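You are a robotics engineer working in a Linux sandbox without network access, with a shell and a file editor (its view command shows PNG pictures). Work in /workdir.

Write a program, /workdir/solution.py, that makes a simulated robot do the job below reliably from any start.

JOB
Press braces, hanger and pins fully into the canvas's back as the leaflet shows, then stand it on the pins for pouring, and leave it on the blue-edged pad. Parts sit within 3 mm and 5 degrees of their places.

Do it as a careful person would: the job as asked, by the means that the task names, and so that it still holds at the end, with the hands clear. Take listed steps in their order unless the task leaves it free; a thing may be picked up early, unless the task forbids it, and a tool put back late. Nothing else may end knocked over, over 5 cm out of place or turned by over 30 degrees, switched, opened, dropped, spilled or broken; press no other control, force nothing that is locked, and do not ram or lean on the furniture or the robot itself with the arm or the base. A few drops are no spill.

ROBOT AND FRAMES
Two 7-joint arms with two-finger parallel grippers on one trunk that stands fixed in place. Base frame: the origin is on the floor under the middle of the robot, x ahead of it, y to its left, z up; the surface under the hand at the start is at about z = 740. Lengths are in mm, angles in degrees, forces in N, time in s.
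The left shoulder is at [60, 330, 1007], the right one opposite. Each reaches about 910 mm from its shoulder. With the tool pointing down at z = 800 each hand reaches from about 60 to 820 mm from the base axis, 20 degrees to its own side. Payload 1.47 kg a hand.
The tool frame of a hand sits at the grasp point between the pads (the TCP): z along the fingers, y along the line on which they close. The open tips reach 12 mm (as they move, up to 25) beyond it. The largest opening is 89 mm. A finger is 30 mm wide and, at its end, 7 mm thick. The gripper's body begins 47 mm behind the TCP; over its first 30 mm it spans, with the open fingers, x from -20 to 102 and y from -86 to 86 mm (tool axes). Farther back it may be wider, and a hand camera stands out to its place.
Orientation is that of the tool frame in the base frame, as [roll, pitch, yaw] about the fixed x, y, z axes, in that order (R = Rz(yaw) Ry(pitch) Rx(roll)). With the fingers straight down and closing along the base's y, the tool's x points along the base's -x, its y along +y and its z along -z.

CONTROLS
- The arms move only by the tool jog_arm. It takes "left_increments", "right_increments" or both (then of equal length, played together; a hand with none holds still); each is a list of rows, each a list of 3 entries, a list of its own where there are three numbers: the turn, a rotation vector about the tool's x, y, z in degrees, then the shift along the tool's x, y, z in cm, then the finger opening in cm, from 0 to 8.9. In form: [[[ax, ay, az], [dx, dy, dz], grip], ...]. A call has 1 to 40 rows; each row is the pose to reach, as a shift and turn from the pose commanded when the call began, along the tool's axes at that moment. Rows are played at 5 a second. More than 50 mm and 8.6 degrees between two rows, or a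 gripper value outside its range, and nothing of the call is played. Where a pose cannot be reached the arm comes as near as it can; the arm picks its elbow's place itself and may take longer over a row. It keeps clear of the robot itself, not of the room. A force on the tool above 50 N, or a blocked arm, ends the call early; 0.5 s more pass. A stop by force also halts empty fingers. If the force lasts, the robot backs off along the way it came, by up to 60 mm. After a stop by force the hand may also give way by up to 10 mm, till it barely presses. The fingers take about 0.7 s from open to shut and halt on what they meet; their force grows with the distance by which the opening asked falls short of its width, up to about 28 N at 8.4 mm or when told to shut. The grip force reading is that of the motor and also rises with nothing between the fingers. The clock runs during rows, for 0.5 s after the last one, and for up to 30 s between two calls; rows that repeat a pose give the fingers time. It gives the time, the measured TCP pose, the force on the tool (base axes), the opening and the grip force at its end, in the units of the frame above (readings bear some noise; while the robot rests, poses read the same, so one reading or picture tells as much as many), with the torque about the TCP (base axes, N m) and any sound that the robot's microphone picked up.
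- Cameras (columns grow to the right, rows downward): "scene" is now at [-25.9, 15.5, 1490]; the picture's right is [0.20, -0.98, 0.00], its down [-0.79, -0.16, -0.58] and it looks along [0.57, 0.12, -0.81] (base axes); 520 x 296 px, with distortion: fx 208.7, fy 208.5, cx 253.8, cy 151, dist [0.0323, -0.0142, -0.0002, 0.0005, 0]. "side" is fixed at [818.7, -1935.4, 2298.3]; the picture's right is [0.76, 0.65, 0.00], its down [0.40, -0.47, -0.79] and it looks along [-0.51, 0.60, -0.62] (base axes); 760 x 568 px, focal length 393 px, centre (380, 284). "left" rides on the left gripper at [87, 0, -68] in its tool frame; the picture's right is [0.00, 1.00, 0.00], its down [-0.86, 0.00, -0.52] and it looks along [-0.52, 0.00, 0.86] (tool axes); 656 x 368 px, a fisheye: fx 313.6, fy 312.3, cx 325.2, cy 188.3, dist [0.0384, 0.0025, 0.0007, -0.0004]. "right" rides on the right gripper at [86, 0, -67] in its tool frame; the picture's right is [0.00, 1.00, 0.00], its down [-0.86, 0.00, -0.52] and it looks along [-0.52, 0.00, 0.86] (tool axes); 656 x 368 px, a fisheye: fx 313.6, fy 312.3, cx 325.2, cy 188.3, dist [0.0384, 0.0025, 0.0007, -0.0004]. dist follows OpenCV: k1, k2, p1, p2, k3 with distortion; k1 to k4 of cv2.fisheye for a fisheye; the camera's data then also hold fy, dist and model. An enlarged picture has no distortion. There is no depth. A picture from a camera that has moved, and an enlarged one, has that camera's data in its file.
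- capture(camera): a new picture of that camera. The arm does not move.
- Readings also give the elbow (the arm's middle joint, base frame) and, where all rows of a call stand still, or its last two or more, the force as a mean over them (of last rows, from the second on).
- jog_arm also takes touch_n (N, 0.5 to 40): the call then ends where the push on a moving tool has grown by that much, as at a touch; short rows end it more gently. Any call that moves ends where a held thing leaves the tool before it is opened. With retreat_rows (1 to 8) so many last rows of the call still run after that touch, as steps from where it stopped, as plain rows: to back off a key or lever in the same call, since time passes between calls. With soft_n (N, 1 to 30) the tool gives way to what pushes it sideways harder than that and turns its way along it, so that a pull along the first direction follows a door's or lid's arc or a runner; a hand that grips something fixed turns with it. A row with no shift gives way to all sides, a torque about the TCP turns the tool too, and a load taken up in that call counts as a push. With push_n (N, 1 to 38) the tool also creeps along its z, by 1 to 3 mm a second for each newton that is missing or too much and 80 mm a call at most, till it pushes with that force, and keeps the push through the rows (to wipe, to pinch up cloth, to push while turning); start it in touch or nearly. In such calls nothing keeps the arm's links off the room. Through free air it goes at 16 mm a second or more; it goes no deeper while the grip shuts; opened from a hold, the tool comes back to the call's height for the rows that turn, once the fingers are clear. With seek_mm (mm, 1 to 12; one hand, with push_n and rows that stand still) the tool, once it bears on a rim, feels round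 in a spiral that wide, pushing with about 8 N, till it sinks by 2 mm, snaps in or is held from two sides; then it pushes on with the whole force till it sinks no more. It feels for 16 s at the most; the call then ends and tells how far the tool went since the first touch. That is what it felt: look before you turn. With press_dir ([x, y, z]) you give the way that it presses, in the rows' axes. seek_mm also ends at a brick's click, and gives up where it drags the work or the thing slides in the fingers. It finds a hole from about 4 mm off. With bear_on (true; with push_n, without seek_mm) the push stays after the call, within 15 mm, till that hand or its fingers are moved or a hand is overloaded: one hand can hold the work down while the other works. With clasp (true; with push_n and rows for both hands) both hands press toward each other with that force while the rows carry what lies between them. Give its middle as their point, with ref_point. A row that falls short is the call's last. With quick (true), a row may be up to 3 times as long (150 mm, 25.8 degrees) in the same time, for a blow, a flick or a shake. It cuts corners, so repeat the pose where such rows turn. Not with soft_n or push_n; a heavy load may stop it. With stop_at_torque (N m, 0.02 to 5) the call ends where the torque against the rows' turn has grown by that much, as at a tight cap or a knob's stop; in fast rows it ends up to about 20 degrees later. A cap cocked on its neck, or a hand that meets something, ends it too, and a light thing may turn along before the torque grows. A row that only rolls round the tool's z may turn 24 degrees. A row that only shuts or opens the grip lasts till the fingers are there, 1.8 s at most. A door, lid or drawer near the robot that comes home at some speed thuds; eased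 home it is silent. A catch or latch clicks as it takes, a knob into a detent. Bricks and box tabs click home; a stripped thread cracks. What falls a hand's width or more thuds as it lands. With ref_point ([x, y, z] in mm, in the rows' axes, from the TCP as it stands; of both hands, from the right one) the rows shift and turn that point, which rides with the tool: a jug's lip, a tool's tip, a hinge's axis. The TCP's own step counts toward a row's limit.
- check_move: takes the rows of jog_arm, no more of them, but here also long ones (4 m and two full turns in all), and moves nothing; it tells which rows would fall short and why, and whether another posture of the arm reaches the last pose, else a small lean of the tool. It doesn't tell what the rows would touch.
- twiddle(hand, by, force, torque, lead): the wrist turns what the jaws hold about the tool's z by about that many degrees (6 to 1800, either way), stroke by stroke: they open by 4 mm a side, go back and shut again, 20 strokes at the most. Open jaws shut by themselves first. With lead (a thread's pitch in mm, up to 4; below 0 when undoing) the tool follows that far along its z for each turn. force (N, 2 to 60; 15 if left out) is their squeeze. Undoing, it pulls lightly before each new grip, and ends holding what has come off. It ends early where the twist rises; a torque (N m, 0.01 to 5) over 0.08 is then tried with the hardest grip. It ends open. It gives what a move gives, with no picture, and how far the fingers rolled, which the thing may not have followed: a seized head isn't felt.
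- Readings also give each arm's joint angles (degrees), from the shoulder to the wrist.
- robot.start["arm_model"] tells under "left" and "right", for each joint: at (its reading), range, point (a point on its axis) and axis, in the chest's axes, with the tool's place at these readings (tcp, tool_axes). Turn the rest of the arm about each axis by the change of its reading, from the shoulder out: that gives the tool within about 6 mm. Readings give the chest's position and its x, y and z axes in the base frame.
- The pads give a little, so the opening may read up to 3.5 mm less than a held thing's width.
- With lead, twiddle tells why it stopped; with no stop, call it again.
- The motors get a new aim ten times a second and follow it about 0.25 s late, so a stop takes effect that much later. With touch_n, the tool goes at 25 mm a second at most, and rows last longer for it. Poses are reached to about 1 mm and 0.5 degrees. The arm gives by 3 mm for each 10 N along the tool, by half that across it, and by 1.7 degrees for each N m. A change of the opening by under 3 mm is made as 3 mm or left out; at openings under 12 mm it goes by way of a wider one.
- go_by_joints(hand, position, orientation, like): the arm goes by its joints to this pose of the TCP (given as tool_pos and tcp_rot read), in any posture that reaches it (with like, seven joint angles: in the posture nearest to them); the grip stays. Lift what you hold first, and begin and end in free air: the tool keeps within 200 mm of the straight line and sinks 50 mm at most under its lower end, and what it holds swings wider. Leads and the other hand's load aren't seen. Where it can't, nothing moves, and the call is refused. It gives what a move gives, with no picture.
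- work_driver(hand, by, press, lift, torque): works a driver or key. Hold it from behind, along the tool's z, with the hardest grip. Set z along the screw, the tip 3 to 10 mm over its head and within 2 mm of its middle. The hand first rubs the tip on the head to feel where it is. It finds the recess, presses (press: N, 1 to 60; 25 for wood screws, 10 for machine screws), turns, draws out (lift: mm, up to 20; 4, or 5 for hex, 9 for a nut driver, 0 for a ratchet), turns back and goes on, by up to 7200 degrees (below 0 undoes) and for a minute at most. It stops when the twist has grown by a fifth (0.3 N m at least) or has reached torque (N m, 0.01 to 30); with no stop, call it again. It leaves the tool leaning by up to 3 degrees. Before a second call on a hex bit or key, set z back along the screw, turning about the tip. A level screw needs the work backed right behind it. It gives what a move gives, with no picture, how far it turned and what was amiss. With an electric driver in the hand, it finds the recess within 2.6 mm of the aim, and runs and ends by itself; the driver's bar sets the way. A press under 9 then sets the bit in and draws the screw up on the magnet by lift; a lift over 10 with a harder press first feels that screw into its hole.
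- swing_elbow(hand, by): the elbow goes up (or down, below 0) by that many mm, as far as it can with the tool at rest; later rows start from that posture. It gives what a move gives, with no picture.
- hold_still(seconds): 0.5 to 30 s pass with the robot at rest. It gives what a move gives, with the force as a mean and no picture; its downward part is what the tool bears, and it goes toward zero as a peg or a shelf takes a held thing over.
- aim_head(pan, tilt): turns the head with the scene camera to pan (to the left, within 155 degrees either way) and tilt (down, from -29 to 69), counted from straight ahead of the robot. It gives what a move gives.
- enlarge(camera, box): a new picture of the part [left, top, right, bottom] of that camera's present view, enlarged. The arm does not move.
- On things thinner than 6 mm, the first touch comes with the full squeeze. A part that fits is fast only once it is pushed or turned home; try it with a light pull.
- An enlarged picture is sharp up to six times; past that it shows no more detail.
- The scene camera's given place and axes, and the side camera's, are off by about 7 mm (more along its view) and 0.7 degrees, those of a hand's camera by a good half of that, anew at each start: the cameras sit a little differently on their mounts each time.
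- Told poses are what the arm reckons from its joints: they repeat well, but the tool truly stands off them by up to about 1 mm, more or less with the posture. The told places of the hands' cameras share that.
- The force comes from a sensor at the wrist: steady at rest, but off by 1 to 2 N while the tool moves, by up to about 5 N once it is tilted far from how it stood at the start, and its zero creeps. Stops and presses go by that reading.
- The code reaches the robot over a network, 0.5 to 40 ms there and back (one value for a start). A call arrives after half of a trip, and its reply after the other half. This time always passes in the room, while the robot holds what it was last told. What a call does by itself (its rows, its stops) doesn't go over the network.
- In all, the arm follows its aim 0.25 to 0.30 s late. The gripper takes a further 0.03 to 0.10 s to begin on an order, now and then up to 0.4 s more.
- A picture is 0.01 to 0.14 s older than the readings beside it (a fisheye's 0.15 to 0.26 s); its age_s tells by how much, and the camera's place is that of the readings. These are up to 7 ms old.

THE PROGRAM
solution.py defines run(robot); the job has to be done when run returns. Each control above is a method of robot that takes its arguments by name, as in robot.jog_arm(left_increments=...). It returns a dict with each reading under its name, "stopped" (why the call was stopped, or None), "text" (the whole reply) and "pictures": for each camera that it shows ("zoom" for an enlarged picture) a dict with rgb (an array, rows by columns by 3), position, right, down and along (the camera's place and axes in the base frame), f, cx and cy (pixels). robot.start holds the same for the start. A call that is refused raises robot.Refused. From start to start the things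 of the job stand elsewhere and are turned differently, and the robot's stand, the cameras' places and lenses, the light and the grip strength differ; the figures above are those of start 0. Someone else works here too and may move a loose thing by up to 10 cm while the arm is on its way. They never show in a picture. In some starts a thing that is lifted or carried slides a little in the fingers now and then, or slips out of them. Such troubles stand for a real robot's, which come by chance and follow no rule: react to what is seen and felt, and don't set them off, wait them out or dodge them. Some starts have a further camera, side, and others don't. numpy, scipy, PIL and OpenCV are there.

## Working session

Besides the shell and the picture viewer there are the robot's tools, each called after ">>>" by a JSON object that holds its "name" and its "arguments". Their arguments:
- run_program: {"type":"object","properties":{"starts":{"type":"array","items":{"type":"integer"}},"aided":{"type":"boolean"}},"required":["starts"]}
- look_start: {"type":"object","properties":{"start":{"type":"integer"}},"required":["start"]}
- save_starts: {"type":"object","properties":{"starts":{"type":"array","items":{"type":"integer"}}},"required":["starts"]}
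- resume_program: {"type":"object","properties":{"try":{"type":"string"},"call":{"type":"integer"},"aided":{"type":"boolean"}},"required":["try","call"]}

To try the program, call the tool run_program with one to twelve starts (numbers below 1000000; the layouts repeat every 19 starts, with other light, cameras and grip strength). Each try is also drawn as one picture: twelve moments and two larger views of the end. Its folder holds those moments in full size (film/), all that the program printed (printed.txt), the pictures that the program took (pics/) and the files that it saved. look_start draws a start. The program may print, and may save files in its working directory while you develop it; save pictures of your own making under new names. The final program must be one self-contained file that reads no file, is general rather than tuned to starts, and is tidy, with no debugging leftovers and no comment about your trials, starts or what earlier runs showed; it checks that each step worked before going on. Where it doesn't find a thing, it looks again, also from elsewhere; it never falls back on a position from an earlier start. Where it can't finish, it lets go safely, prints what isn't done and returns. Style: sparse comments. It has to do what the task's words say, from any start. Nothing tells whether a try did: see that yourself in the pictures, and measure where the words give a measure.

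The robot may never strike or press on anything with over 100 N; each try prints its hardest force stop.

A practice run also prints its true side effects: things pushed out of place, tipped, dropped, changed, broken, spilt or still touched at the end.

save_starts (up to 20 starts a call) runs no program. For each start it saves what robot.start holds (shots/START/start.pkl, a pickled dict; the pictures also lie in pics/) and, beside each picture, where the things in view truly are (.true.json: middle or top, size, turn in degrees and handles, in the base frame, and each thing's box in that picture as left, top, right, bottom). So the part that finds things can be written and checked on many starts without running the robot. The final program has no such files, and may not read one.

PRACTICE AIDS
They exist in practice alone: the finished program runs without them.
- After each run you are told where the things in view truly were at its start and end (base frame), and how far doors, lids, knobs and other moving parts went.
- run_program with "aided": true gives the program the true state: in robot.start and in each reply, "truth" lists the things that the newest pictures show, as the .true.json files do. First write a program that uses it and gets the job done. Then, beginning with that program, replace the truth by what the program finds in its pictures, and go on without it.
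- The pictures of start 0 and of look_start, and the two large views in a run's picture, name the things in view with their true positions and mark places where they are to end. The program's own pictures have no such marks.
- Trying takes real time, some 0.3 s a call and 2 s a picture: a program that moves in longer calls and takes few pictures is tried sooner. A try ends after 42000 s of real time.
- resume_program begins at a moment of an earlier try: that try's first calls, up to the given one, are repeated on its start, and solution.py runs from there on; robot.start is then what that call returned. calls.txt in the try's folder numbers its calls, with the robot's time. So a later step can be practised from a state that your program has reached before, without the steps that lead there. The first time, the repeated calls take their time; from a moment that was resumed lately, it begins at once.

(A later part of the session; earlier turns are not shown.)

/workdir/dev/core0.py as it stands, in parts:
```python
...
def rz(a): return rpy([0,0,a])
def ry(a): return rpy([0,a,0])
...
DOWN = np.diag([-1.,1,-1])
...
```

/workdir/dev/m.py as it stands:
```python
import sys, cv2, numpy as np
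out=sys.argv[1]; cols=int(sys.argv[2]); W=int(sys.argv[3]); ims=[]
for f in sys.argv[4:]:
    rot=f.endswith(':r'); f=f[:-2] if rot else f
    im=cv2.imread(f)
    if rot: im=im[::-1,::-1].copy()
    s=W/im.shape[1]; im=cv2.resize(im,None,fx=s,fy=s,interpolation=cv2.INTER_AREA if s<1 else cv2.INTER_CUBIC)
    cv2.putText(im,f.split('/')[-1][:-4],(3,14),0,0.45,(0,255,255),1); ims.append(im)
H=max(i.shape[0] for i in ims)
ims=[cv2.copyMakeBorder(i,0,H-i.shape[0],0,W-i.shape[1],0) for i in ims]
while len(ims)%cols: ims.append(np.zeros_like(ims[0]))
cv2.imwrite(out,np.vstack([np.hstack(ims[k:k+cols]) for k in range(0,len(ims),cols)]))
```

>>> {"name": "run_program", "arguments": {"starts": [1]}}

```text
start 1: the program ran to its end; ended at 57 s after 58 calls; force stops 0; side effects: none; picture: runs/004_start1/film.png
truly, at the start (base frame, mm): blue-edged pad top [505.0, 120.0, 740.0], turned -90.0 degrees; pouring canvas middle [490.0, 149.0, 749.0], turned 69.0 degrees; long brace middle [554.0, 501.0, 765.0], turned -19.0 degrees; short brace middle [536.0, 448.0, 765.0], turned -109.0 degrees; sawtooth hanger middle [444.0, -145.0, 746.0], turned -94.0 degrees; red push pin middle [328.0, -235.0, 750.0], turned -178.0 degrees; red push pin middle [375.0, -187.0, 750.0], turned -22.0 degrees; red push pin middle [712.0, -161.0, 750.0], turned -145.0 degrees; red push pin middle [511.0, -283.0, 750.0], turned -94.0 degrees; pin block middle [606.0, -149.0, 750.0], turned -97.0 degrees; brace rest middle [545.0, 475.0, 750.0], turned -109.0 degrees; leaflet middle [821.0, 145.0, 873.0], turned -90.0 degrees
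truly, at the end (base frame, mm): blue-edged pad top [505.0, 120.0, 740.0], turned -90.0 degrees; pouring canvas middle [490.0, 149.0, 749.0], turned 69.0 degrees; long brace middle [554.0, 501.0, 765.0], turned -19.0 degrees; short brace middle [536.0, 448.0, 765.0], turned -109.0 degrees; sawtooth hanger middle [444.0, -145.0, 746.0], turned -94.0 degrees; red push pin middle [328.0, -235.0, 750.0], turned -178.0 degrees; red push pin middle [375.0, -187.0, 750.0], turned -22.0 degrees; red push pin middle [712.0, -161.0, 750.0], turned -145.0 degrees; red push pin middle [511.0, -283.0, 750.0], turned -94.0 degrees; pin block middle [606.0, -149.0, 750.0], turned -97.0 degrees; leaflet middle [821.0, 145.0, 873.0], turned -90.0 degrees; brace rest middle [545.0, 475.0, 750.0], turned -109.0 degrees
q [ -52  100  107  102  -78  135 -144]
l [356.4  28.9 825.6] err [-0.6  0.1  1.1] [ 0.  -0.2  0.1] F [-0.2  0.2  0. ] gap 88.9 None q [ -19   98  102  102  -65  117 -109]
l [697.  240.9 825.6] err [-68.2 -42.   -0.8] [ 0.  -0.3 -0. ] F [ 0.1  0.1 -0.1] gap 88.9 None q [   4   84   88   21  -83  126 -175]
l [413.7 178.3 825.6] err [-1.3 -0.1  0.3] [-0.1 -0.2  0.2] F [0.1 0.1 0. ] gap 88.9 None q [ -41   96  101  108  -66  122 -124]
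l [631.2  94.8 825.6] err [-34.6  14.1  -0.1] [ 0.2  0.1 -0.1] F [-0.4  0.   0.2] gap 88.9 None q [  13   84   89   18  -81  126 -167]
l [579.7 273.1 825.6] err [ 0.1 -0.2  0.3] [ 0.1  0.1 -0. ] F [-0.1 -0.2 -0.1] gap 88.9 None q [ -30   83   91   68  -73  123 -159]
l [473.6  -3.2 825.6] err [-0.  -0.2 -1.1] [-0.1  0.   0. ] F [ 0.1 -0.3 -0.1] gap 88.9 None q [  -3   85   92   67  -64  116 -131]
l [473.9  -3.4 824.5] err [-0.3  0.3 -0.1] [0. 0. 0.] F [ 0.1 -0.1 -0.2] gap 88.9 None q [  -3   85   92   67  -64  116 -131]
l [473.6  -2.8 824.4] err [ 0.  -0.3  0.1] [0. 0. 0.] F [0.1 0.2 0. ] gap 88.9 None q [  -3   85   92   67  -64  116 -131]
l [473.6  -3.1 824.8] err [-0.1 -0.2  0.6] [0. 0. 0.] F [ 0.1 -0.2  0. ] gap 88.9 None q [  -3   85   92   67  -64  116 -131]
l [473.2  -3.3 825.4] err [0.3 0.  0. ] [0. 0. 0.] F [ 0.1 -0.1  0.1] gap 88.9 None q [  -3   85   92   67  -64  116 -131]
l [500 100 880] err [ 0.5 -0.5  0. ] [ 0.2 -0.1  0.3] F [-0.1 -0.4 -0.3] gap 88.9 None q [ -40   82  103  112  -78   98 -106]
r [ 500.  -127.6  969.2] err [-17.4 -75.9  10.5] [15.9 16.  28.7] F [ 0.5 -0.2  0. ] gap 88.9 None q [ -71  118  122  134  -79   92 -176]
l [500 100 880] err [-0.3  0.4 -0.8] [ -0.   0. -19.] F [ 0.  -0.1 -0.3] gap 88.9 None q [ -34   99  113  112  -90  115 -175]
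l [500 100 880] err [-0.2  0.4 -0.8] [ -0.1   0.  -19.1] F [ 0.3 -0.3 -0.3] gap 24.9 None q [ -34   99  113  112  -90  115 -175]
l [500 100 880] err [-0.2  0.4 -0.8] [ -0.1   0.  -19.1] F [-0.1 -0.1 -0.5] gap 0.0 None q [ -34   99  113  112  -90  115 -175]
l [500 100 880] err [-0.2  0.4 -0.1] [-0.1 -0.   0.2] F [-0.2 -0.4 -0.3] gap 0.0 None q [ -34   99  113  112  -90  115 -105]
{'stopped': None, 'text': 'left hand would fall short: row 1, 2 (row 1: joint 7 at its end (1 is at the shoulder); short by 0.0 mm and 100.0 degrees; no clear posture reaches the last pose from here)', 'left hand would fall short': 'row 1, 2 (row 1: joint 7 at its end (1 is at the shoulder); short by 0.0 mm and 100.0 degrees; no clear posture reaches the last pose from here)', 'pictures': {}}
```

```bash
cd /workdir; head -16 runs/004_start1/printed.txt | cut -c1-150; P=runs/004_start1/pics; ls $P | grep zoom.png | tr '\n' ' '; F=($(ls $P/*zoom.png)); python3 dev/m.py dev/a.png 4 420 ${F[@]:13:13}
```

```text
r [ 450 -350 1000] err [-1.1 -0.3  0.5] [-0.  -0.4 -0. ] F [-0.6  0.  -0.1] gap 88.9 None q [ -96   56  118  125  -47   90 -142]
l [529.3 149.  955.6] err [ 0.  -0.6 -0.6] [-0.2  0.   0. ] F [0.  0.3 0.1] gap 88.9 None q [  41   39  -38   70   26  109 -175]
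l [526.6 134.9 915.6] err [0.2 0.3 0.7] [ 0.3 -0.1  0.3] F [0.2 0.  0. ] gap 88.9 None q [  15   38   11   72   -4  102 -176]
l [445.3 166.2 953.6] err [-0.5 -0.3 -0.5] [-0.7 -0.1 -0.1] F [0.2 0.1 0.1] gap 88.9 None q [ -60   52  105  119  -47   88 -139]
l [483.4 160.4 959. ] err [ 0.4 -0.1 -0.1] [ 0.5 -0.2 -0.1] F [-0.4 -0.1  0.1] gap 88.9 None q [ -40   58   99  101  -56  107 -175]
l [492.3 162.  959. ] err [-6.5 -0.5 -1.1] [  8.   -0.4 -27.1] F [-0.2 -0.1  0.1] gap 88.9 None q [ -24   97  128  101  -88  144 -175]
l [500.1 157.5 959. ] err [-14.3   4.1  -1. ] [ 19.   -0.4 -65.6] F [ 0.  -0.1  0.2] gap 88.9 None q [ -24   97  128  101  -88  144 -175]
l [503.2 149.  959. ] err [-17.4  12.6  -1. ] [  29.9   -0.5 -104.1] F [-0.1 -0.2 -0.1] gap 88.9 None q [ -24   97  128  101  -88  144 -175]
l [564.2 211.3 934.6] err [-78.4 -49.7  23.4] [  4.4  21.6 -68.6] F [-0.2  0.1  0. ] gap 88.9 None q [ -24   97  128  101  -88  144 -175]
l [506.8 244.4 934.6] err [-21.  -82.8  23.4] [  2.   24.2 -28.4] F [-0.2 -0.3  0.3] gap 88.9 None q [ -24   97  128  101  -88  144 -175]
l [441.5 232.9 934.6] err [-0.   0.8 -0.3] [-0.1 -0.1  0.1] F [ 0.1 -0.2  0. ] gap 88.9 None q [ -56  113  129  133  -84  125 -170]
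l [398.9 182.1 934.6] err [-0.  -0.   0.1] [-0.3  0.1  0.1] F [ 0.1 -0.1 -0.1] gap 88.9 None q [ -59   96  122  140  -77  111 -119]
l [ 425.1  149.  1051. ] err [ 0.5 -0.6  0.7] [0.2 0.2 0.1] F [-0.1  0.  -0.1] gap 88.9 None q [ -40   76  123  101  -54  121 -102]
l [ 490.   162.  1057.8] err [-12.5  -1.8  -1.4] [  5.2  -1.5 -17.3] F [-0.1  0.   0.4] gap 88.9 None q [ -15   84  134   87  -85  154 -175]
l [471.  327.7 825.6] err [-0.  -0.2 -0.1] [-0.1  0.  -0.2] F [0.2 0.  0.1] gap 88.9 None q [ -52  100  107  102  -78  135 -144]
l [356.4  28.9 825.6] err [-0.6  0.1  1.1] [ 0.  -0.2  0.1] F [-0.2  0.2  0. ] gap 88.9 None q [ -19   98  102  102  -65  117 -109]
003_zoom.png 006_zoom.png 008_zoom.png 011_zoom.png 013_zoom.png 015_zoom.png 017_zoom.png 019_zoom.png 021_zoom.png 024_zoom.png 026_zoom.png 028_zoom.png 031_zoom.png 033_zoom.png 036_zoom.png 038_zoom.png 041_zoom.png 043_zoom.png 045_zoom.png 048_zoom.png 056_zoom.png 059_zoom.png 061_zoom.png 063_zoom.png 064_zoom.png 067_zoom.png 
```

View /workdir/dev/a.png

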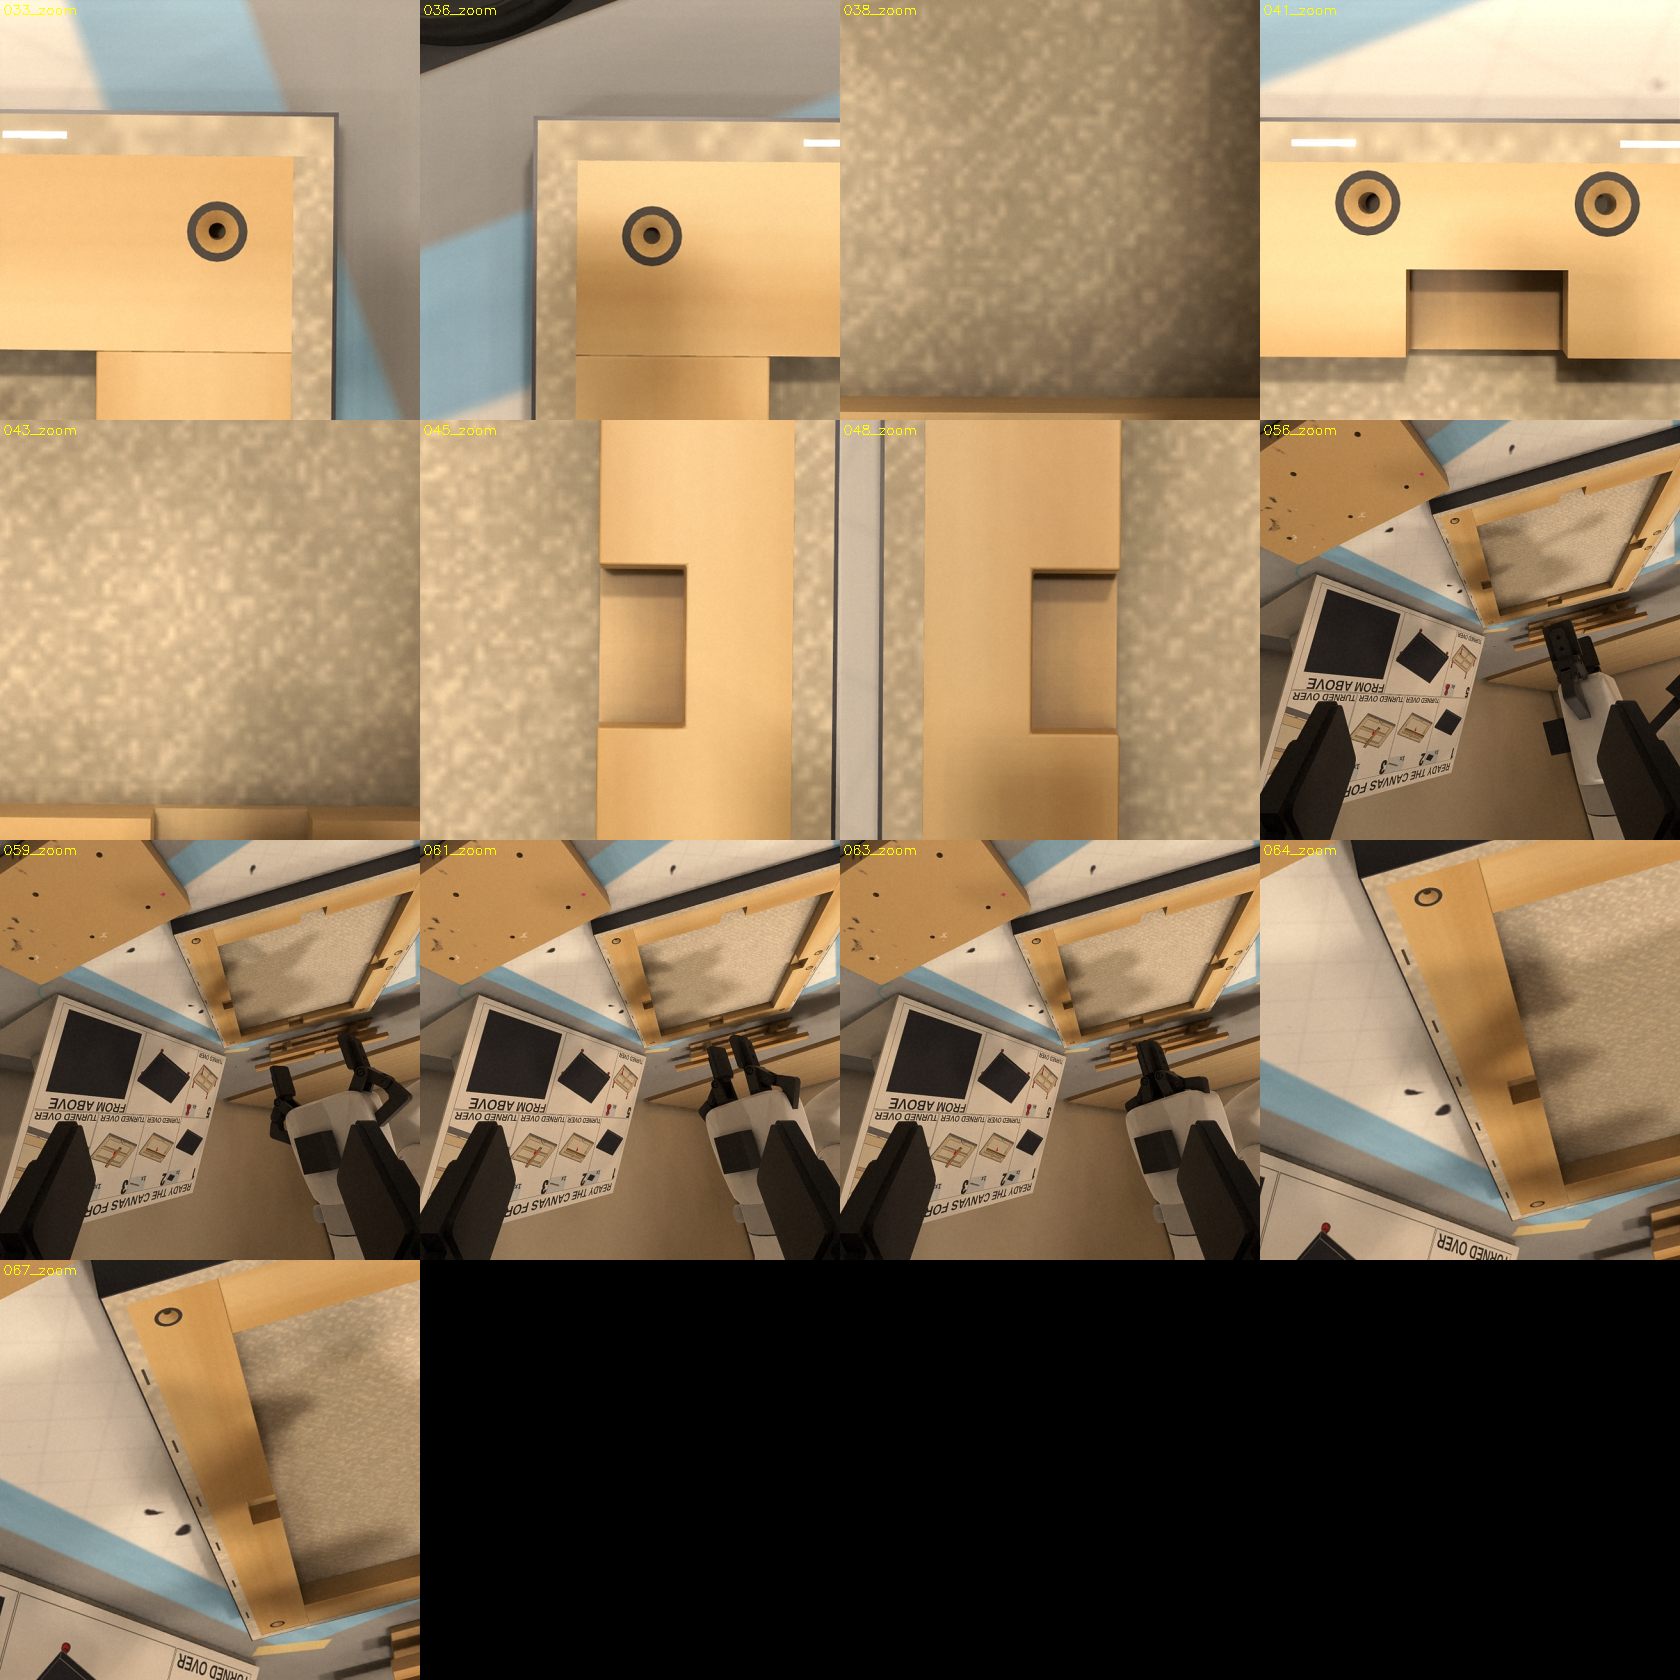

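```bash
cd /workdir; cat > dev/geo.py <<'EOF'
import sys, glob, json, numpy as np, cv2
sys.path.insert(0,'dev')
from core0 import *
class View:
    def __init__(s,f):
        d=json.load(open(f[:-4]+'.json')); s.rgb=cv2.imread(f)[:,:,::-1].copy(); s.name=f
        s.C0=np.array(d['position']); M=np.array([d['right'],d['down'],d['along']]).T
        u,_,vt=np.linalg.svd(M); s.R0=u@vt; s.f=d['f']; s.c=np.array([d['cx'],d['cy']])-0.5; s.fix(np.zeros(6))
    def fix(s,e):
        s.C=s.C0+s.R0@e[:3]; s.R=s.R0@Rot.from_rotvec(e[3:],degrees=True).as_matrix(); return s
    def proj(s,P):
        q=(np.asarray(P,float)-s.C)@s.R; return q[...,:2]/q[...,2:]*s.f+s.c
    def hit(s,uv,z):
        uv=np.asarray(uv,float); d=np.concatenate([(uv-s.c)/s.f,np.ones(uv.shape[:-1]+(1,))],-1)@s.R.T
        return s.C+d*((z-s.C[2])/d[...,2:])
    def ortho(s,c,half,res,R=np.eye(3)):
        hx,hy=(half,half) if np.isscalar(half) else half
        gx=np.arange(-hx,hx+1e-6,res); gy=np.arange(-hy,hy+1e-6,res)
        X,Y=np.meshgrid(gx,gy); P=np.array(c)+np.stack([X,Y,0*X],-1)@R.T
        uv=s.proj(P).astype(np.float32); return cv2.remap(s.rgb,uv[...,0],uv[...,1],cv2.INTER_CUBIC)
def ring(v,P,search=10):
    res=0.2; im=v.ortho(P,search+7,res)[...,0].astype(np.float32)
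    g=np.arange(-7,7.01,res); r=np.hypot(*np.meshgrid(g,g)); T=cv2.GaussianBlur(1-((r>3.6)&(r<4.9)).astype(np.float32),(0,0),2)
    m=cv2.matchTemplate(im,T,cv2.TM_CCOEFF_NORMED); _,sc,_,loc=cv2.minMaxLoc(m)
    if sc<0.55 or im.min()==0: return None
    x,y=loc; 
    if not(0<x<m.shape[1]-1 and 0<y<m.shape[0]-1): return None
    dx=0.5*(m[y,x-1]-m[y,x+1])/(m[y,x-1]-2*m[y,x]+m[y,x+1]); dy=0.5*(m[y-1,x]-m[y+1,x])/(m[y-1,x]-2*m[y,x]+m[y+1,x])
    return v.proj(np.array(P)+[(x+dx)*res-search,(y+dy)*res-search,0]),sc
if __name__=='__main__':
    fs=sorted(glob.glob('runs/004_start1/pics/*zoom.png'))[:20]
    V=[View(f) for f in fs]
    def model(a,b,h,k): return np.array([[a,b,0],[-a,b,0],[-a,-b,0],[a,-b,0],[h,k,0],[-h,k,0]])
    obs=[]
    for i,v in enumerate(V):
        for j,m in enumerate(model(158,119.5,19,126)):
            o=ring(v,np.array([490,149,758])+rz(69)@m)
            if o is not None: obs.append((i,j,o[0])); 
    print(len(obs),[sum(o[0]==i for o in obs) for i in range(len(V))])
    def res(x):
        for v in V: v.fix(x[:6])
        M=np.array([x[6],x[7],x[13]])+model(*x[9:13])@rz(x[8]).T
        return np.concatenate([(V[i].hit(uv,x[13])-M[j])[:2] for i,j,uv in obs])
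    x=np.r_[np.zeros(6),490,149,69,158,119.5,19,126,758]
    s=least_squares(res,x,loss='soft_l1',f_scale=0.5); print(np.round(s.x,2)); r=res(s.x).reshape(-1,2)
    for i in range(len(V)):
        k=[n for n,o in enumerate(obs) if o[0]==i]
        if k: print(i,np.round(r[k].mean(0),2),np.round(r[k].std(0),2))
    np.save('dev/cal4.npy',s.x)
EOF
python3 dev/geo.py
```

```text
62 [5, 3, 4, 6, 4, 5, 4, 4, 5, 4, 4, 6, 6, 1, 1, 0, 0, 0, 0, 0]
[-8.5000e-01 -2.8500e+00  3.2000e-01 -4.0000e-02 -2.9000e-01 -5.4000e-01
  4.9072e+02  1.4938e+02  6.9020e+01  1.5892e+02  1.2042e+02  1.8980e+01
  1.2585e+02  7.5832e+02]
0 [-0.01  0.47] [0.23 0.21]
1 [-0.   -0.28] [0.05 0.24]
2 [-0.24  0.21] [0.03 0.18]
3 [-0.06 -0.08] [0.02 0.04]
4 [-0.05  1.57] [0.56 0.62]
5 [-0.   -0.21] [0.03 0.08]
6 [ 0.01 -0.2 ] [0.04 0.04]
7 [ 0.   -0.21] [0.04 0.04]
8 [-0.01 -0.23] [0.04 0.08]
9 [-0.32 -0.24] [0.09 0.17]
10 [-0.07  0.12] [0.16 0.1 ]
11 [ 0.12 -0.4 ] [0.1  0.15]
12 [0.36 1.04] [0.17 0.16]
13 [-0.11  0.01] [0. 0.]
14 [ 0.08 -0.21] [0. 0.]
```

```bash
cd /workdir; cat > dev/geo2.py <<'EOF'
from geo import *
np.set_printoptions(suppress=True)
x=np.load('dev/cal4.npy'); c=np.array([x[6],x[7],758.3]); Rc=rz(x[8])
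def edges(v,c,R,p0,p1,z=0,thr=3.0):
    p0=np.array(p0,float);p1=np.array(p1,float); n=int(np.linalg.norm(p1-p0)/0.05); t=np.linspace(0,1,n)[:,None]
    d=(p1-p0)/np.linalg.norm(p1-p0); nn=np.array([-d[1],d[0]])
    acc=0
    for o in np.linspace(-0.4,0.4,5):
        q=p0+(p1-p0)*t+nn*o; P=c+np.c_[q,np.full(n,z)]@R.T
        uv=v.proj(P).astype(np.float32); acc=acc+cv2.remap(v.rgb.astype(np.float32),uv[None,:,0],uv[None,:,1],cv2.INTER_CUBIC)[0]/5
    g=np.linalg.norm(np.gradient(cv2.GaussianBlur(acc[None],(0,0),2)[0],axis=0),axis=1)
    q=p0+(p1-p0)*t
    return [(np.round(q[i],2).tolist(),round(float(g[i]),1)) for i in range(1,n-1) if g[i]>g[i-1] and g[i]>=g[i+1] and g[i]>thr]
P='runs/004_start1/pics/'
v=View(P+'033_zoom.png').fix(x[:6]); print('corner x',edges(v,c,Rc,(130,120.5),(182,120.5))); print('corner y',edges(v,c,Rc,(135,92),(135,143),thr=1.5))
v=View(P+'041_zoom.png').fix(x[:6]); print('pocket x',edges(v,c,Rc,(-18,107),(18,107),thr=1.5)); print('pocket y',edges(v,c,Rc,(0,95),(0,143),thr=1.5)); print('hring',edges(v,c,Rc,(-26,126),(26,126)))
v=View(P+'045_zoom.png').fix(x[:6]); print('lp y',edges(v,c,Rc,(146,-18),(146,18),thr=1.5)); print('lp x',edges(v,c,Rc,(130,0),(181,0),thr=1.5)); print(edges(v,c,Rc,(130,20),(181,20),thr=1.5))
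v=View(P+'048_zoom.png').fix(x[:6]); print('lp y',edges(v,c,Rc,(-146,-18),(-146,18),thr=1.5)); print('lp x',edges(v,c,Rc,(-130,0),(-181,0),thr=1.5))
P='runs/003_start1/pics/'
v=View(P+'014_zoom.png').fix(x[:6]); cb=np.array([554,501,770.]); Rb=rz(-19)
print('long',edges(v,cb,Rb,(-160,0),(160,0),thr=.6)); print(edges(v,cb,Rb,(100,-90),(100,40),thr=.6)); print('short',edges(v,cb,Rb,(-130,-56),(130,-56),thr=.6)); print('rails',edges(v,cb,Rb,(-130,-28),(130,-28),z=-10,thr=.6))
v=View(P+'021_zoom.png'); r=v.rgb.astype(int); m=(r[...,0]>2.2*r[...,1]); ys,xs=np.nonzero(m); Q=v.hit(np.c_[xs,ys],750.5)[:,:2]; mu=Q.mean(0); u,s,vt=np.linalg.svd(Q-mu,full_matrices=False); q=(Q-mu)@vt.T
print('pin',mu,vt[0]); print([(round(a,1),round(float(np.ptp(q[abs(q[:,0]-a)<.15,1])),1)) for a in np.arange(np.ceil(q[:,0].min()),q[:,0].max(),1.0)],q[:,0].min(),q[:,0].max())
v=View(P+'018_zoom.png'); print('hanger',np.round(v.hit(np.array([[131,248],[527,276],[129,309],[206,314],[448,333],[526,338],[170,378],[471,401],[163,330],[183,330],[300,257],[300,270]])*656/600,752)[:,:2],1).tolist(), np.round(v.hit(np.array([[170,378],[471,401],[173,316],[474,339]])*656/600,746)[:,:2],1).tolist())
v=View(P+'023_zoom.png'); B=v.hit(np.array([[329,216],[467,232],[313,353],[451,369],[321,498],[409,508],[281,142],[532,171],[233,552],[484,581]])*656/600,760); print('block',np.round((B-B[6:].mean(0))@rz(-97),1)[:,:2].tolist())
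EOF
python3 dev/geo2.py; python3 - <<'EOF'
import cv2,numpy as np
a=cv2.imread('/workdir/runs/004_start1/pics/061_zoom.png')[270:656,380:656]; b=cv2.imread('/workdir/runs/004_start1/pics/059_zoom.png')[270:656,380:656];c=cv2.imread('/workdir/runs/004_start1/pics/056_zoom.png')[270:656,380:656]
im=np.hstack([a,b,c]); im=(255*(im/255.)**0.6).astype(np.uint8); cv2.imwrite('/workdir/dev/a.png',cv2.resize(im,None,fx=1.6,fy=1.6,interpolation=cv2.INTER_CUBIC))
EOF
```

```text
corner x [([154.12, 120.5], 38.6), ([155.47, 120.5], 21.7), ([157.58, 120.5], 35.8), ([159.08, 120.5], 5.7), ([160.18, 120.5], 25.9), ([162.23, 120.5], 25.7), ([163.63, 120.5], 35.7), ([170.89, 120.5], 5.7), ([177.2, 120.5], 32.6), ([177.9, 120.5], 5.7)]
corner y [([135.0, 93.25], 1.9), ([135.0, 94.65], 2.1), ([135.0, 97.46], 5.3), ([135.0, 101.26], 3.3), ([135.0, 101.56], 34.9), ([135.0, 132.49], 6.3), ([135.0, 134.94], 9.9), ([135.0, 136.14], 10.1), ([135.0, 138.9], 8.3), ([135.0, 139.6], 10.8)]
pocket x [([-13.29, 107.0], 1.7), ([-12.99, 107.0], 36.8), ([-12.44, 107.0], 3.3), ([-11.99, 107.0], 5.8), ([10.59, 107.0], 1.8), ([11.29, 107.0], 12.4), ([11.89, 107.0], 15.0), ([12.29, 107.0], 1.8), ([12.69, 107.0], 23.1)]
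pocket y [([0.0, 95.45], 1.6), ([0.0, 97.1], 1.8), ([0.0, 98.65], 1.5), ([0.0, 99.2], 2.9), ([0.0, 101.76], 12.9), ([0.0, 102.46], 3.3), ([0.0, 102.81], 27.9), ([0.0, 111.87], 7.7), ([0.0, 115.12], 2.4), ([0.0, 115.42], 41.5), ([0.0, 115.77], 2.4), ([0.0, 132.39], 4.1), ([0.0, 135.09], 1.7), ([0.0, 138.75], 12.6), ([0.0, 139.5], 16.2), ([0.0, 140.15], 1.6), ([0.0, 142.6], 1.9)]
hring [([-24.25, 126.0], 40.6), ([-22.9, 126.0], 29.2), ([-20.59, 126.0], 28.2), ([-20.14, 126.0], 3.3), ([-19.39, 126.0], 12.4), ([-18.74, 126.0], 7.2), ([-17.19, 126.0], 32.7), ([-15.34, 126.0], 35.1), ([-13.94, 126.0], 42.9), ([13.69, 126.0], 45.3), ([15.09, 126.0], 29.1), ([16.89, 126.0], 26.6), ([18.84, 126.0], 6.2), ([19.79, 126.0], 3.3), ([20.29, 126.0], 30.3), ([22.65, 126.0], 33.1), ([24.0, 126.0], 39.6)]
lp y [([146.0, -13.14], 1.6), ([146.0, -12.74], 14.2), ([146.0, -12.14], 2.5), ([146.0, -11.74], 6.0), ([146.0, 7.99], 4.6), ([146.0, 11.49], 10.1), ([146.0, 12.19], 1.9), ([146.0, 12.49], 17.4), ([146.0, 13.24], 19.7)]
lp x [([133.2, 0.0], 1.5), ([139.26, 0.0], 1.5), ([140.06, 0.0], 2.5), ([140.36, 0.0], 16.7), ([148.87, 0.0], 1.6), ([152.92, 0.0], 1.6), ([153.52, 0.0], 3.9), ([154.12, 0.0], 18.5), ([170.79, 0.0], 5.2), ([170.99, 0.0], 7.7), ([172.94, 0.0], 1.8), ([176.4, 0.0], 2.3), ([177.0, 0.0], 2.1), ([177.3, 0.0], 40.6), ([178.0, 0.0], 36.3), ([178.4, 0.0], 66.5)]
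[([136.66, 20.0], 2.0), ([137.61, 20.0], 1.9), ([138.26, 20.0], 1.7), ([138.91, 20.0], 1.9), ([140.26, 20.0], 12.3), ([170.89, 20.0], 9.9), ([171.09, 20.0], 6.1), ([175.89, 20.0], 1.6), ([176.3, 20.0], 1.5), ([177.3, 20.0], 33.3), ([177.95, 20.0], 32.2), ([178.2, 20.0], 60.5)]
lp y [([-146.0, -13.89], 3.7), ([-146.0, -13.44], 14.3), ([-146.0, -12.39], 5.4), ([-146.0, -9.84], 1.6), ([-146.0, 7.24], 3.8), ([-146.0, 10.24], 3.0), ([-146.0, 10.74], 11.3), ([-146.0, 11.74], 17.1), ([-146.0, 12.44], 15.1)]
lp x [([-131.95, 0.0], 2.1), ([-132.25, 0.0], 2.1), ([-137.81, 0.0], 2.2), ([-138.46, 0.0], 1.6), ([-139.31, 0.0], 1.6), ([-139.86, 0.0], 2.0), ([-140.01, 0.0], 2.0), ([-140.31, 0.0], 15.8), ([-153.47, 0.0], 8.2), ([-153.77, 0.0], 13.3), ([-170.59, 0.0], 3.2), ([-171.29, 0.0], 1.6), ([-175.44, 0.0], 1.8), ([-176.95, 0.0], 24.4), ([-177.65, 0.0], 25.0), ([-178.15, 0.0], 2.9)]
long [([-153.85, 0.0], 2.0), ([-153.05, 0.0], 4.2), ([-152.3, 0.0], 0.9), ([-146.3, 0.0], 0.6), ([-145.65, 0.0], 0.8), ([-140.7, 0.0], 0.9), ([-119.64, 0.0], 0.7), ([-109.79, 0.0], 0.6), ([-86.99, 0.0], 0.7), ([-86.14, 0.0], 0.6), ([-74.99, 0.0], 0.9), ([-63.58, 0.0], 0.7), ([-24.38, 0.0], 0.6), ([-14.63, 0.0], 2.3), ([-13.88, 0.0], 9.1), ([-12.93, 0.0], 5.8), ([-12.08, 0.0], 1.9), ([-11.18, 0.0], 1.2), ([-8.98, 0.0], 0.8), ([7.18, 0.0], 0.9), ([9.93, 0.0], 1.0), ([10.63, 0.0], 1.3), ([11.28, 0.0], 4.9), ([12.18, 0.0], 6.7), ([13.03, 0.0], 0.9), ([22.83, 0.0], 0.6), ([39.03, 0.0], 0.7), ([61.18, 0.0], 0.6), ([110.44, 0.0], 0.7), ([112.24, 0.0], 0.6), ([115.34, 0.0], 0.6), ([130.15, 0.0], 0.6), ([132.9, 0.0], 0.6), ([141.9, 0.0], 0.8), ([149.8, 0.0], 1.0), ([150.55, 0.0], 2.4), ([158.05, 0.0], 0.7)]
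[([100.0, -76.04], 0.7), ([100.0, -73.94], 0.9), ([100.0, -72.34], 0.7), ([100.0, -70.84], 0.7), ([100.0, -66.49], 1.8), ([100.0, -65.74], 6.9), ([100.0, -64.99], 1.5), ([100.0, -59.69], 0.7), ([100.0, -42.33], 1.4), ([100.0, -41.38], 7.3), ([100.0, -40.88], 6.6), ([100.0, -39.93], 1.1), ([100.0, -35.53], 0.8), ([100.0, -33.63], 2.4), ([100.0, -32.28], 0.9), ([100.0, -26.98], 0.8), ([100.0, -25.58], 0.7), ([100.0, -18.12], 1.0), ([100.0, -16.22], 0.7), ([100.0, -14.77], 0.9), ([100.0, -12.12], 1.0), ([100.0, -11.12], 7.0), ([100.0, -10.27], 3.2), ([100.0, -8.52], 0.6), ([100.0, -7.67], 0.8), ([100.0, 11.69], 0.6), ([100.0, 13.49], 2.8), ([100.0, 14.34], 9.9), ([100.0, 15.19], 1.3), ([100.0, 20.09], 0.7), ([100.0, 22.19], 0.8), ([100.0, 34.45], 0.6)]
short [([-128.2, -56.0], 0.7), ([-126.2, -56.0], 0.8), ([-114.9, -56.0], 2.0), ([-112.1, -56.0], 0.7), ([-34.73, -56.0], 0.9), ([-29.38, -56.0], 0.7), ([-22.28, -56.0], 0.7), ([12.53, -56.0], 0.7), ([13.33, -56.0], 0.8), ([22.53, -56.0], 0.6), ([25.53, -56.0], 0.7), ([90.54, -56.0], 0.7), ([103.14, -56.0], 0.6), ([111.7, -56.0], 2.3), ([112.5, -56.0], 7.7), ([113.3, -56.0], 1.6), ([114.45, -56.0], 1.2), ([116.3, -56.0], 0.9)]
rails [([-115.85, -28.0], 0.6), ([-113.05, -28.0], 0.8), ([-104.5, -28.0], 2.2), ([-103.54, -28.0], 0.7), ([-92.14, -28.0], 0.6), ([-76.94, -28.0], 2.1), ([-76.09, -28.0], 7.6), ([-74.99, -28.0], 0.8), ([-74.19, -28.0], 0.6), ([-66.09, -28.0], 1.0), ([-64.84, -28.0], 8.8), ([-63.94, -28.0], 1.7), ([-61.54, -28.0], 1.7), ([-58.39, -28.0], 0.7), ([-55.29, -28.0], 0.9), ([-52.09, -28.0], 0.9), ([-51.28, -28.0], 0.9), ([-48.73, -28.0], 0.8), ([-26.13, -28.0], 0.6), ([-25.33, -28.0], 0.6), ([0.38, -28.0], 0.6), ([7.93, -28.0], 0.6), ([11.23, -28.0], 0.7), ([12.03, -28.0], 0.9), ([54.89, -28.0], 0.6), ([58.54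, -28.0], 1.0), ([59.34, -28.0], 3.5), ([60.29, -28.0], 0.8), ([61.04, -28.0], 1.0), ([61.74, -28.0], 1.8), ([62.64, -28.0], 7.1), ([63.59, -28.0], 1.9), ([64.39, -28.0], 0.7), ([71.99, -28.0], 0.6), ([72.79, -28.0], 1.5), ([73.79, -28.0], 3.5), ([76.64, -28.0], 0.6), ([81.09, -28.0], 0.6), ([101.74, -28.0], 1.4), ([102.39, -28.0], 1.0), ([127.95, -28.0], 0.6)]
pin [ 508.00686357 -278.34628586] [ 0.94116439 -0.33794908]
[(np.float64(-14.0), 21.2), (np.float64(-13.0), 21.1), (np.float64(-12.0), 20.8), (np.float64(-11.0), 20.5), (np.float64(-10.0), 20.3), (np.float64(-9.0), 19.0), (np.float64(-8.0), 17.1), (np.float64(-7.0), 15.5), (np.float64(-6.0), 13.7), (np.float64(-5.0), 12.0), (np.float64(-4.0), 11.9), (np.float64(-3.0), 11.8), (np.float64(-2.0), 11.8), (np.float64(-1.0), 11.7), (np.float64(0.0), 11.6), (np.float64(1.0), 11.6), (np.float64(2.0), 11.5), (np.float64(3.0), 11.5), (np.float64(4.0), 11.4), (np.float64(5.0), 11.4), (np.float64(6.0), 11.3), (np.float64(7.0), 11.2), (np.float64(8.0), 11.1), (np.float64(9.0), 11.1), (np.float64(10.0), 11.0), (np.float64(11.0), 12.9), (np.float64(12.0), 15.2), (np.float64(13.0), 17.5), (np.float64(14.0), 17.2), (np.float64(15.0), 16.9), (np.float64(16.0), 16.5), (np.float64(17.0), 9.2)] -14.95860772072361 17.09471470863725
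hanger [[437.7, -165.7], [441.1, -119.5], [444.8, -166.0], [445.4, -157.0], [447.7, -128.7], [448.3, -119.6], [452.9, -161.2], [455.7, -126.1], [447.3, -162.0], [447.3, -159.7], [438.8, -146.0], [440.3, -146.0]] [[453.2, -161.7], [456.1, -125.5], [445.7, -161.3], [448.6, -125.1]]
block [[29.2, -57.5], [-28.4, -57.7], [29.1, -0.2], [-28.6, -0.4], [18.6, 59.3], [-18.2, 59.1], [52.6, -85.6], [-52.2, -86.0], [52.3, 86.0], [-52.8, 85.6]]
```

View /workdir/dev/a.png

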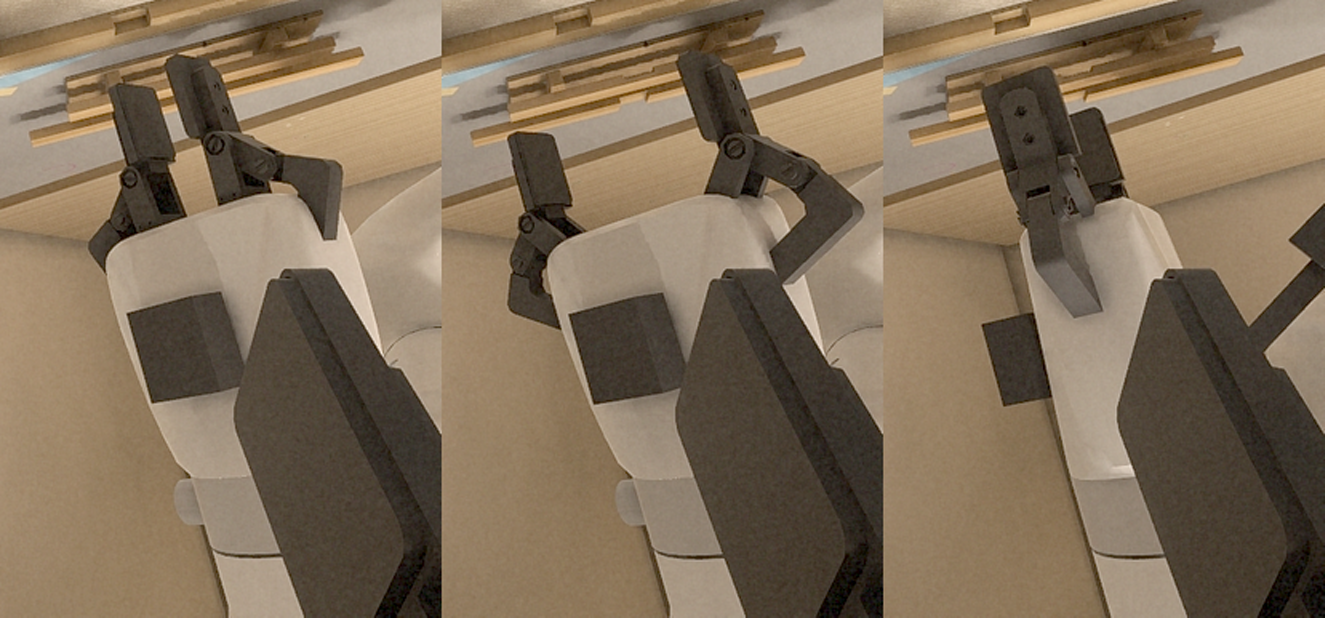

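```bash
cd /workdir
cat > dev/kin.py <<'EOF'
import numpy as np
from scipy.spatial.transform import Rotation as Rot
class Chain:
    def __init__(s,m,chest,axes):
        A=np.array(axes,float).T
        s.q0=np.array(m['at']); s.lim=np.array(m['range']); s.pts=np.array(m['point'])@A.T+chest
        ax=np.array(m['axis'])@A.T; s.ax=ax/np.linalg.norm(ax,axis=1,keepdims=True)
        s.p0=A@m['tcp']+chest; s.R0=A@np.array(m['tool_axes']).T
        s.K=np.array([np.cross(np.eye(3),a) for a in s.ax]); s.K2=s.K@s.K
    def fk(s,q):
        a=np.radians(np.atleast_2d(q)-s.q0); n=len(a)
        R=np.tile(np.eye(3),(n,1,1)); t=np.zeros((n,3)); pts=np.empty((n,7,3)); ax=np.empty((n,7,3))
        for j in range(7):
            pts[:,j]=R@s.pts[j]+t; ax[:,j]=R@s.ax[j]
            R=R@(np.eye(3)+np.sin(a[:,j])[:,None,None]*s.K[j]+(1-np.cos(a[:,j]))[:,None,None]*s.K2[j])
            t=pts[:,j]-R@s.pts[j]
        return R@s.p0+t,R@s.R0,pts,ax
    def ik(s,p,R,q,iters=40):
        q=np.array(q,float); mid=s.lim.mean(1); half=np.ptp(s.lim,axis=1)/2
        for it in range(iters):
            pp,RR,pts,ax=s.fk(q)
            e=np.concatenate([(p-pp)/300,Rot.from_matrix(R@RR.transpose(0,2,1)).as_rotvec()],1)
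            J=np.concatenate([np.cross(ax,pp[:,None]-pts)/300,ax],2).transpose(0,2,1)
            u=(q-mid)/half
            pull=-(0.25*np.array([0,0,1,0,.4,0,0])*u+0.3*u**7)*(it<iters-6)
            d=pull+(J.transpose(0,2,1)@np.linalg.solve(J@J.transpose(0,2,1)+np.eye(6)*2e-3,(e-(J@pull[...,None])[...,0])[...,None]))[...,0]
            d*=np.minimum(1,0.4/(np.abs(d).max(1,keepdims=True)+1e-9))
            q=np.clip(q+np.degrees(d),s.lim[:,0]+4,s.lim[:,1]-4)
        pp,RR,pts,ax=s.fk(q)
        err=np.linalg.norm(p-pp,axis=1)+300*Rot.from_matrix(R@RR.transpose(0,2,1)).magnitude()
        return q,err,pts
EOF
cat > dev/t1.py <<'EOF'
import pickle,sys,time
sys.path.insert(0,'dev')
from core0 import *; from kin import *
np.set_printoptions(suppress=True,linewidth=200)
s=pickle.load(open('shots/1/start.pkl','rb'))
for side in ('left','right'):
    c=Chain(s['arm_model'][side],np.array(s['chest position']),s['chest axes'])
    p,R,pts,ax=c.fk(np.zeros(7)); print(side,np.round(p),np.round(R,2)); print(np.round(pts[0]).tolist(),np.round(ax[0],2).tolist())
    p,R,_,_=c.fk(c.q0); print(p,np.round(R,2).tolist())
c=Chain(s['arm_model']['right'],np.array(s['chest position']),s['chest axes'])
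for P,az,tilt in [((500,-330,780),0,0),((750,-330,780),0,0),((330,-230,780),0,0),((600,-150,790),0,68),((600,-150,790),45,68),((600,-150,790),90,68),((400,0,790),45,68),((400,0,790),90,68),((700,250,790),45,68),((320,-200,790),90,68),((320,-200,790),45,68)]:
    R=rz(az)@ry(-tilt)@rz(180)@DOWN
    t=time.time(); q,err,pts=c.ik(np.array([P],float),R[None],[[0,0,0,90,0,90,0]]); print(P,az,tilt,np.round(q[0]),np.round(err,1),np.round(pts[0,[3,4,6]]).tolist(),round(time.time()-t,3))
EOF
python3 dev/t1.py; python3 - <<'EOF'
import cv2
a=cv2.imread('/workdir/start0/pics/000_side.png')
import pickle
s=pickle.load(open('/workdir/shots/1/start.pkl','rb')); a=s['pictures']['side']['rgb'][:,:,::-1]
cv2.imwrite('/workdir/dev/a.png',a)
EOF
```

```text
left [[ -41.  330. 1889.]] [[[-1.  0.  0.]
  [-0. -1. -0.]
  [ 0. -0.  1.]]]
[[60.0, 330.0, 1007.0], [60.0, 330.0, 1007.0], [60.0, 330.0, 1300.0], [112.0, 330.0, 1300.0], [35.0, 330.0, 1642.0], [35.0, 330.0, 1642.0], [-41.0, 330.0, 1739.0]] [[0.0, 0.0, -1.0], [-0.0, 1.0, 0.0], [0.0, 0.0, -1.0], [-0.0, 1.0, 0.0], [0.0, 0.0, -1.0], [-0.0, 1.0, 0.0], [-0.0, 0.0, -1.0]]
[[ 376.39236  269.3506  1079.7    ]] [[[-1.0, -0.0, -0.0], [-0.0, 1.0, 0.0], [0.0, 0.0, -1.0]]]
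right [[ -41. -330. 1889.]] [[[-1.  0.  0.]
  [-0. -1.  0.]
  [ 0.  0.  1.]]]
[[60.0, -330.0, 1007.0], [60.0, -330.0, 1007.0], [60.0, -330.0, 1300.0], [113.0, -330.0, 1300.0], [35.0, -330.0, 1642.0], [35.0, -330.0, 1642.0], [-41.0, -330.0, 1739.0]] [[0.0, 0.0, 1.0], [-0.0, 1.0, 0.0], [0.0, -0.0, 1.0], [-0.0, 1.0, -0.0], [0.0, 0.0, 1.0], [-0.0, 1.0, -0.0], [0.0, 0.0, 1.0]]
[[ 611.78664 -216.25532  980.1    ]] [[[-1.0, 0.0, 0.0], [0.0, 1.0, 0.0], [-0.0, 0.0, -1.0]]]
(500, -330, 780) 0 0 [ -0.  14.  -0. 135.  -0.  31.  -0.] [0.] [[180.0, -330.0, 1279.0], [424.0, -330.0, 1027.0], [500.0, -330.0, 930.0]] 0.013
(750, -330, 780) 0 0 [-0. 58. -0. 61. -0. 62. -0.] [0.] [[335.0, -330.0, 1120.0], [674.0, -330.0, 1027.0], [750.0, -330.0, 930.0]] 0.012
(330, -230, 780) 0 0 [ 17. -11.   3. 166.   2.  25.  19.] [0.] [[56.0, -328.0, 1305.0], [258.0, -255.0, 1027.0], [330.0, -230.0, 930.0]] 0.012
(600, -150, 790) 0 68 [-87. -92. 110. 138.  -3. -46.  95.] [0.] [[93.0, -35.0, 978.0], [374.0, -226.0, 889.0], [461.0, -150.0, 846.0]] 0.012
(600, -150, 790) 45 68 [  30.   30.  -22.  131.  137.   59. -156.] [0.] [[235.0, -252.0, 1235.0], [435.0, -272.0, 947.0], [502.0, -248.0, 846.0]] 0.012
(600, -150, 790) 90 68 [ -13.   45.   12.  103.   69.   68. -143.] [0.] [[299.0, -372.0, 1179.0], [554.0, -356.0, 939.0], [600.0, -289.0, 846.0]] 0.012
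(400, 0, 790) 45 68 [ 57.  50. -13. 150.  -1. -87.  10.] [0.] [[211.0, -121.0, 1157.0], [228.0, -191.0, 813.0], [302.0, -98.0, 846.0]] 0.011
(400, 0, 790) 90 68 [  34.   24.  -12.  139.  106.   67. -161.] [0.] [[205.0, -245.0, 1253.0], [375.0, -202.0, 949.0], [400.0, -139.0, 846.0]] 0.012
(700, 250, 790) 45 68 [ 38.  86.   5.  44. -12. -18.   5.] [0.] [[289.0, -142.0, 974.0], [523.0, 64.0, 812.0], [602.0, 152.0, 846.0]] 0.012
(320, -200, 790) 90 68 [  -2.   15.  -14.  156.   72.   74. -171.] [2.1] [[185.0, -346.0, 1276.0], [309.0, -401.0, 952.0], [320.0, -339.0, 846.0]] 0.012
(320, -200, 790) 45 68 [  54.  -86. -135.  177.   16.  -28. -148.] [168.9] [[-85.0, -589.0, 990.0], [167.0, -362.0, 901.0], [236.0, -365.0, 798.0]] 0.012
```

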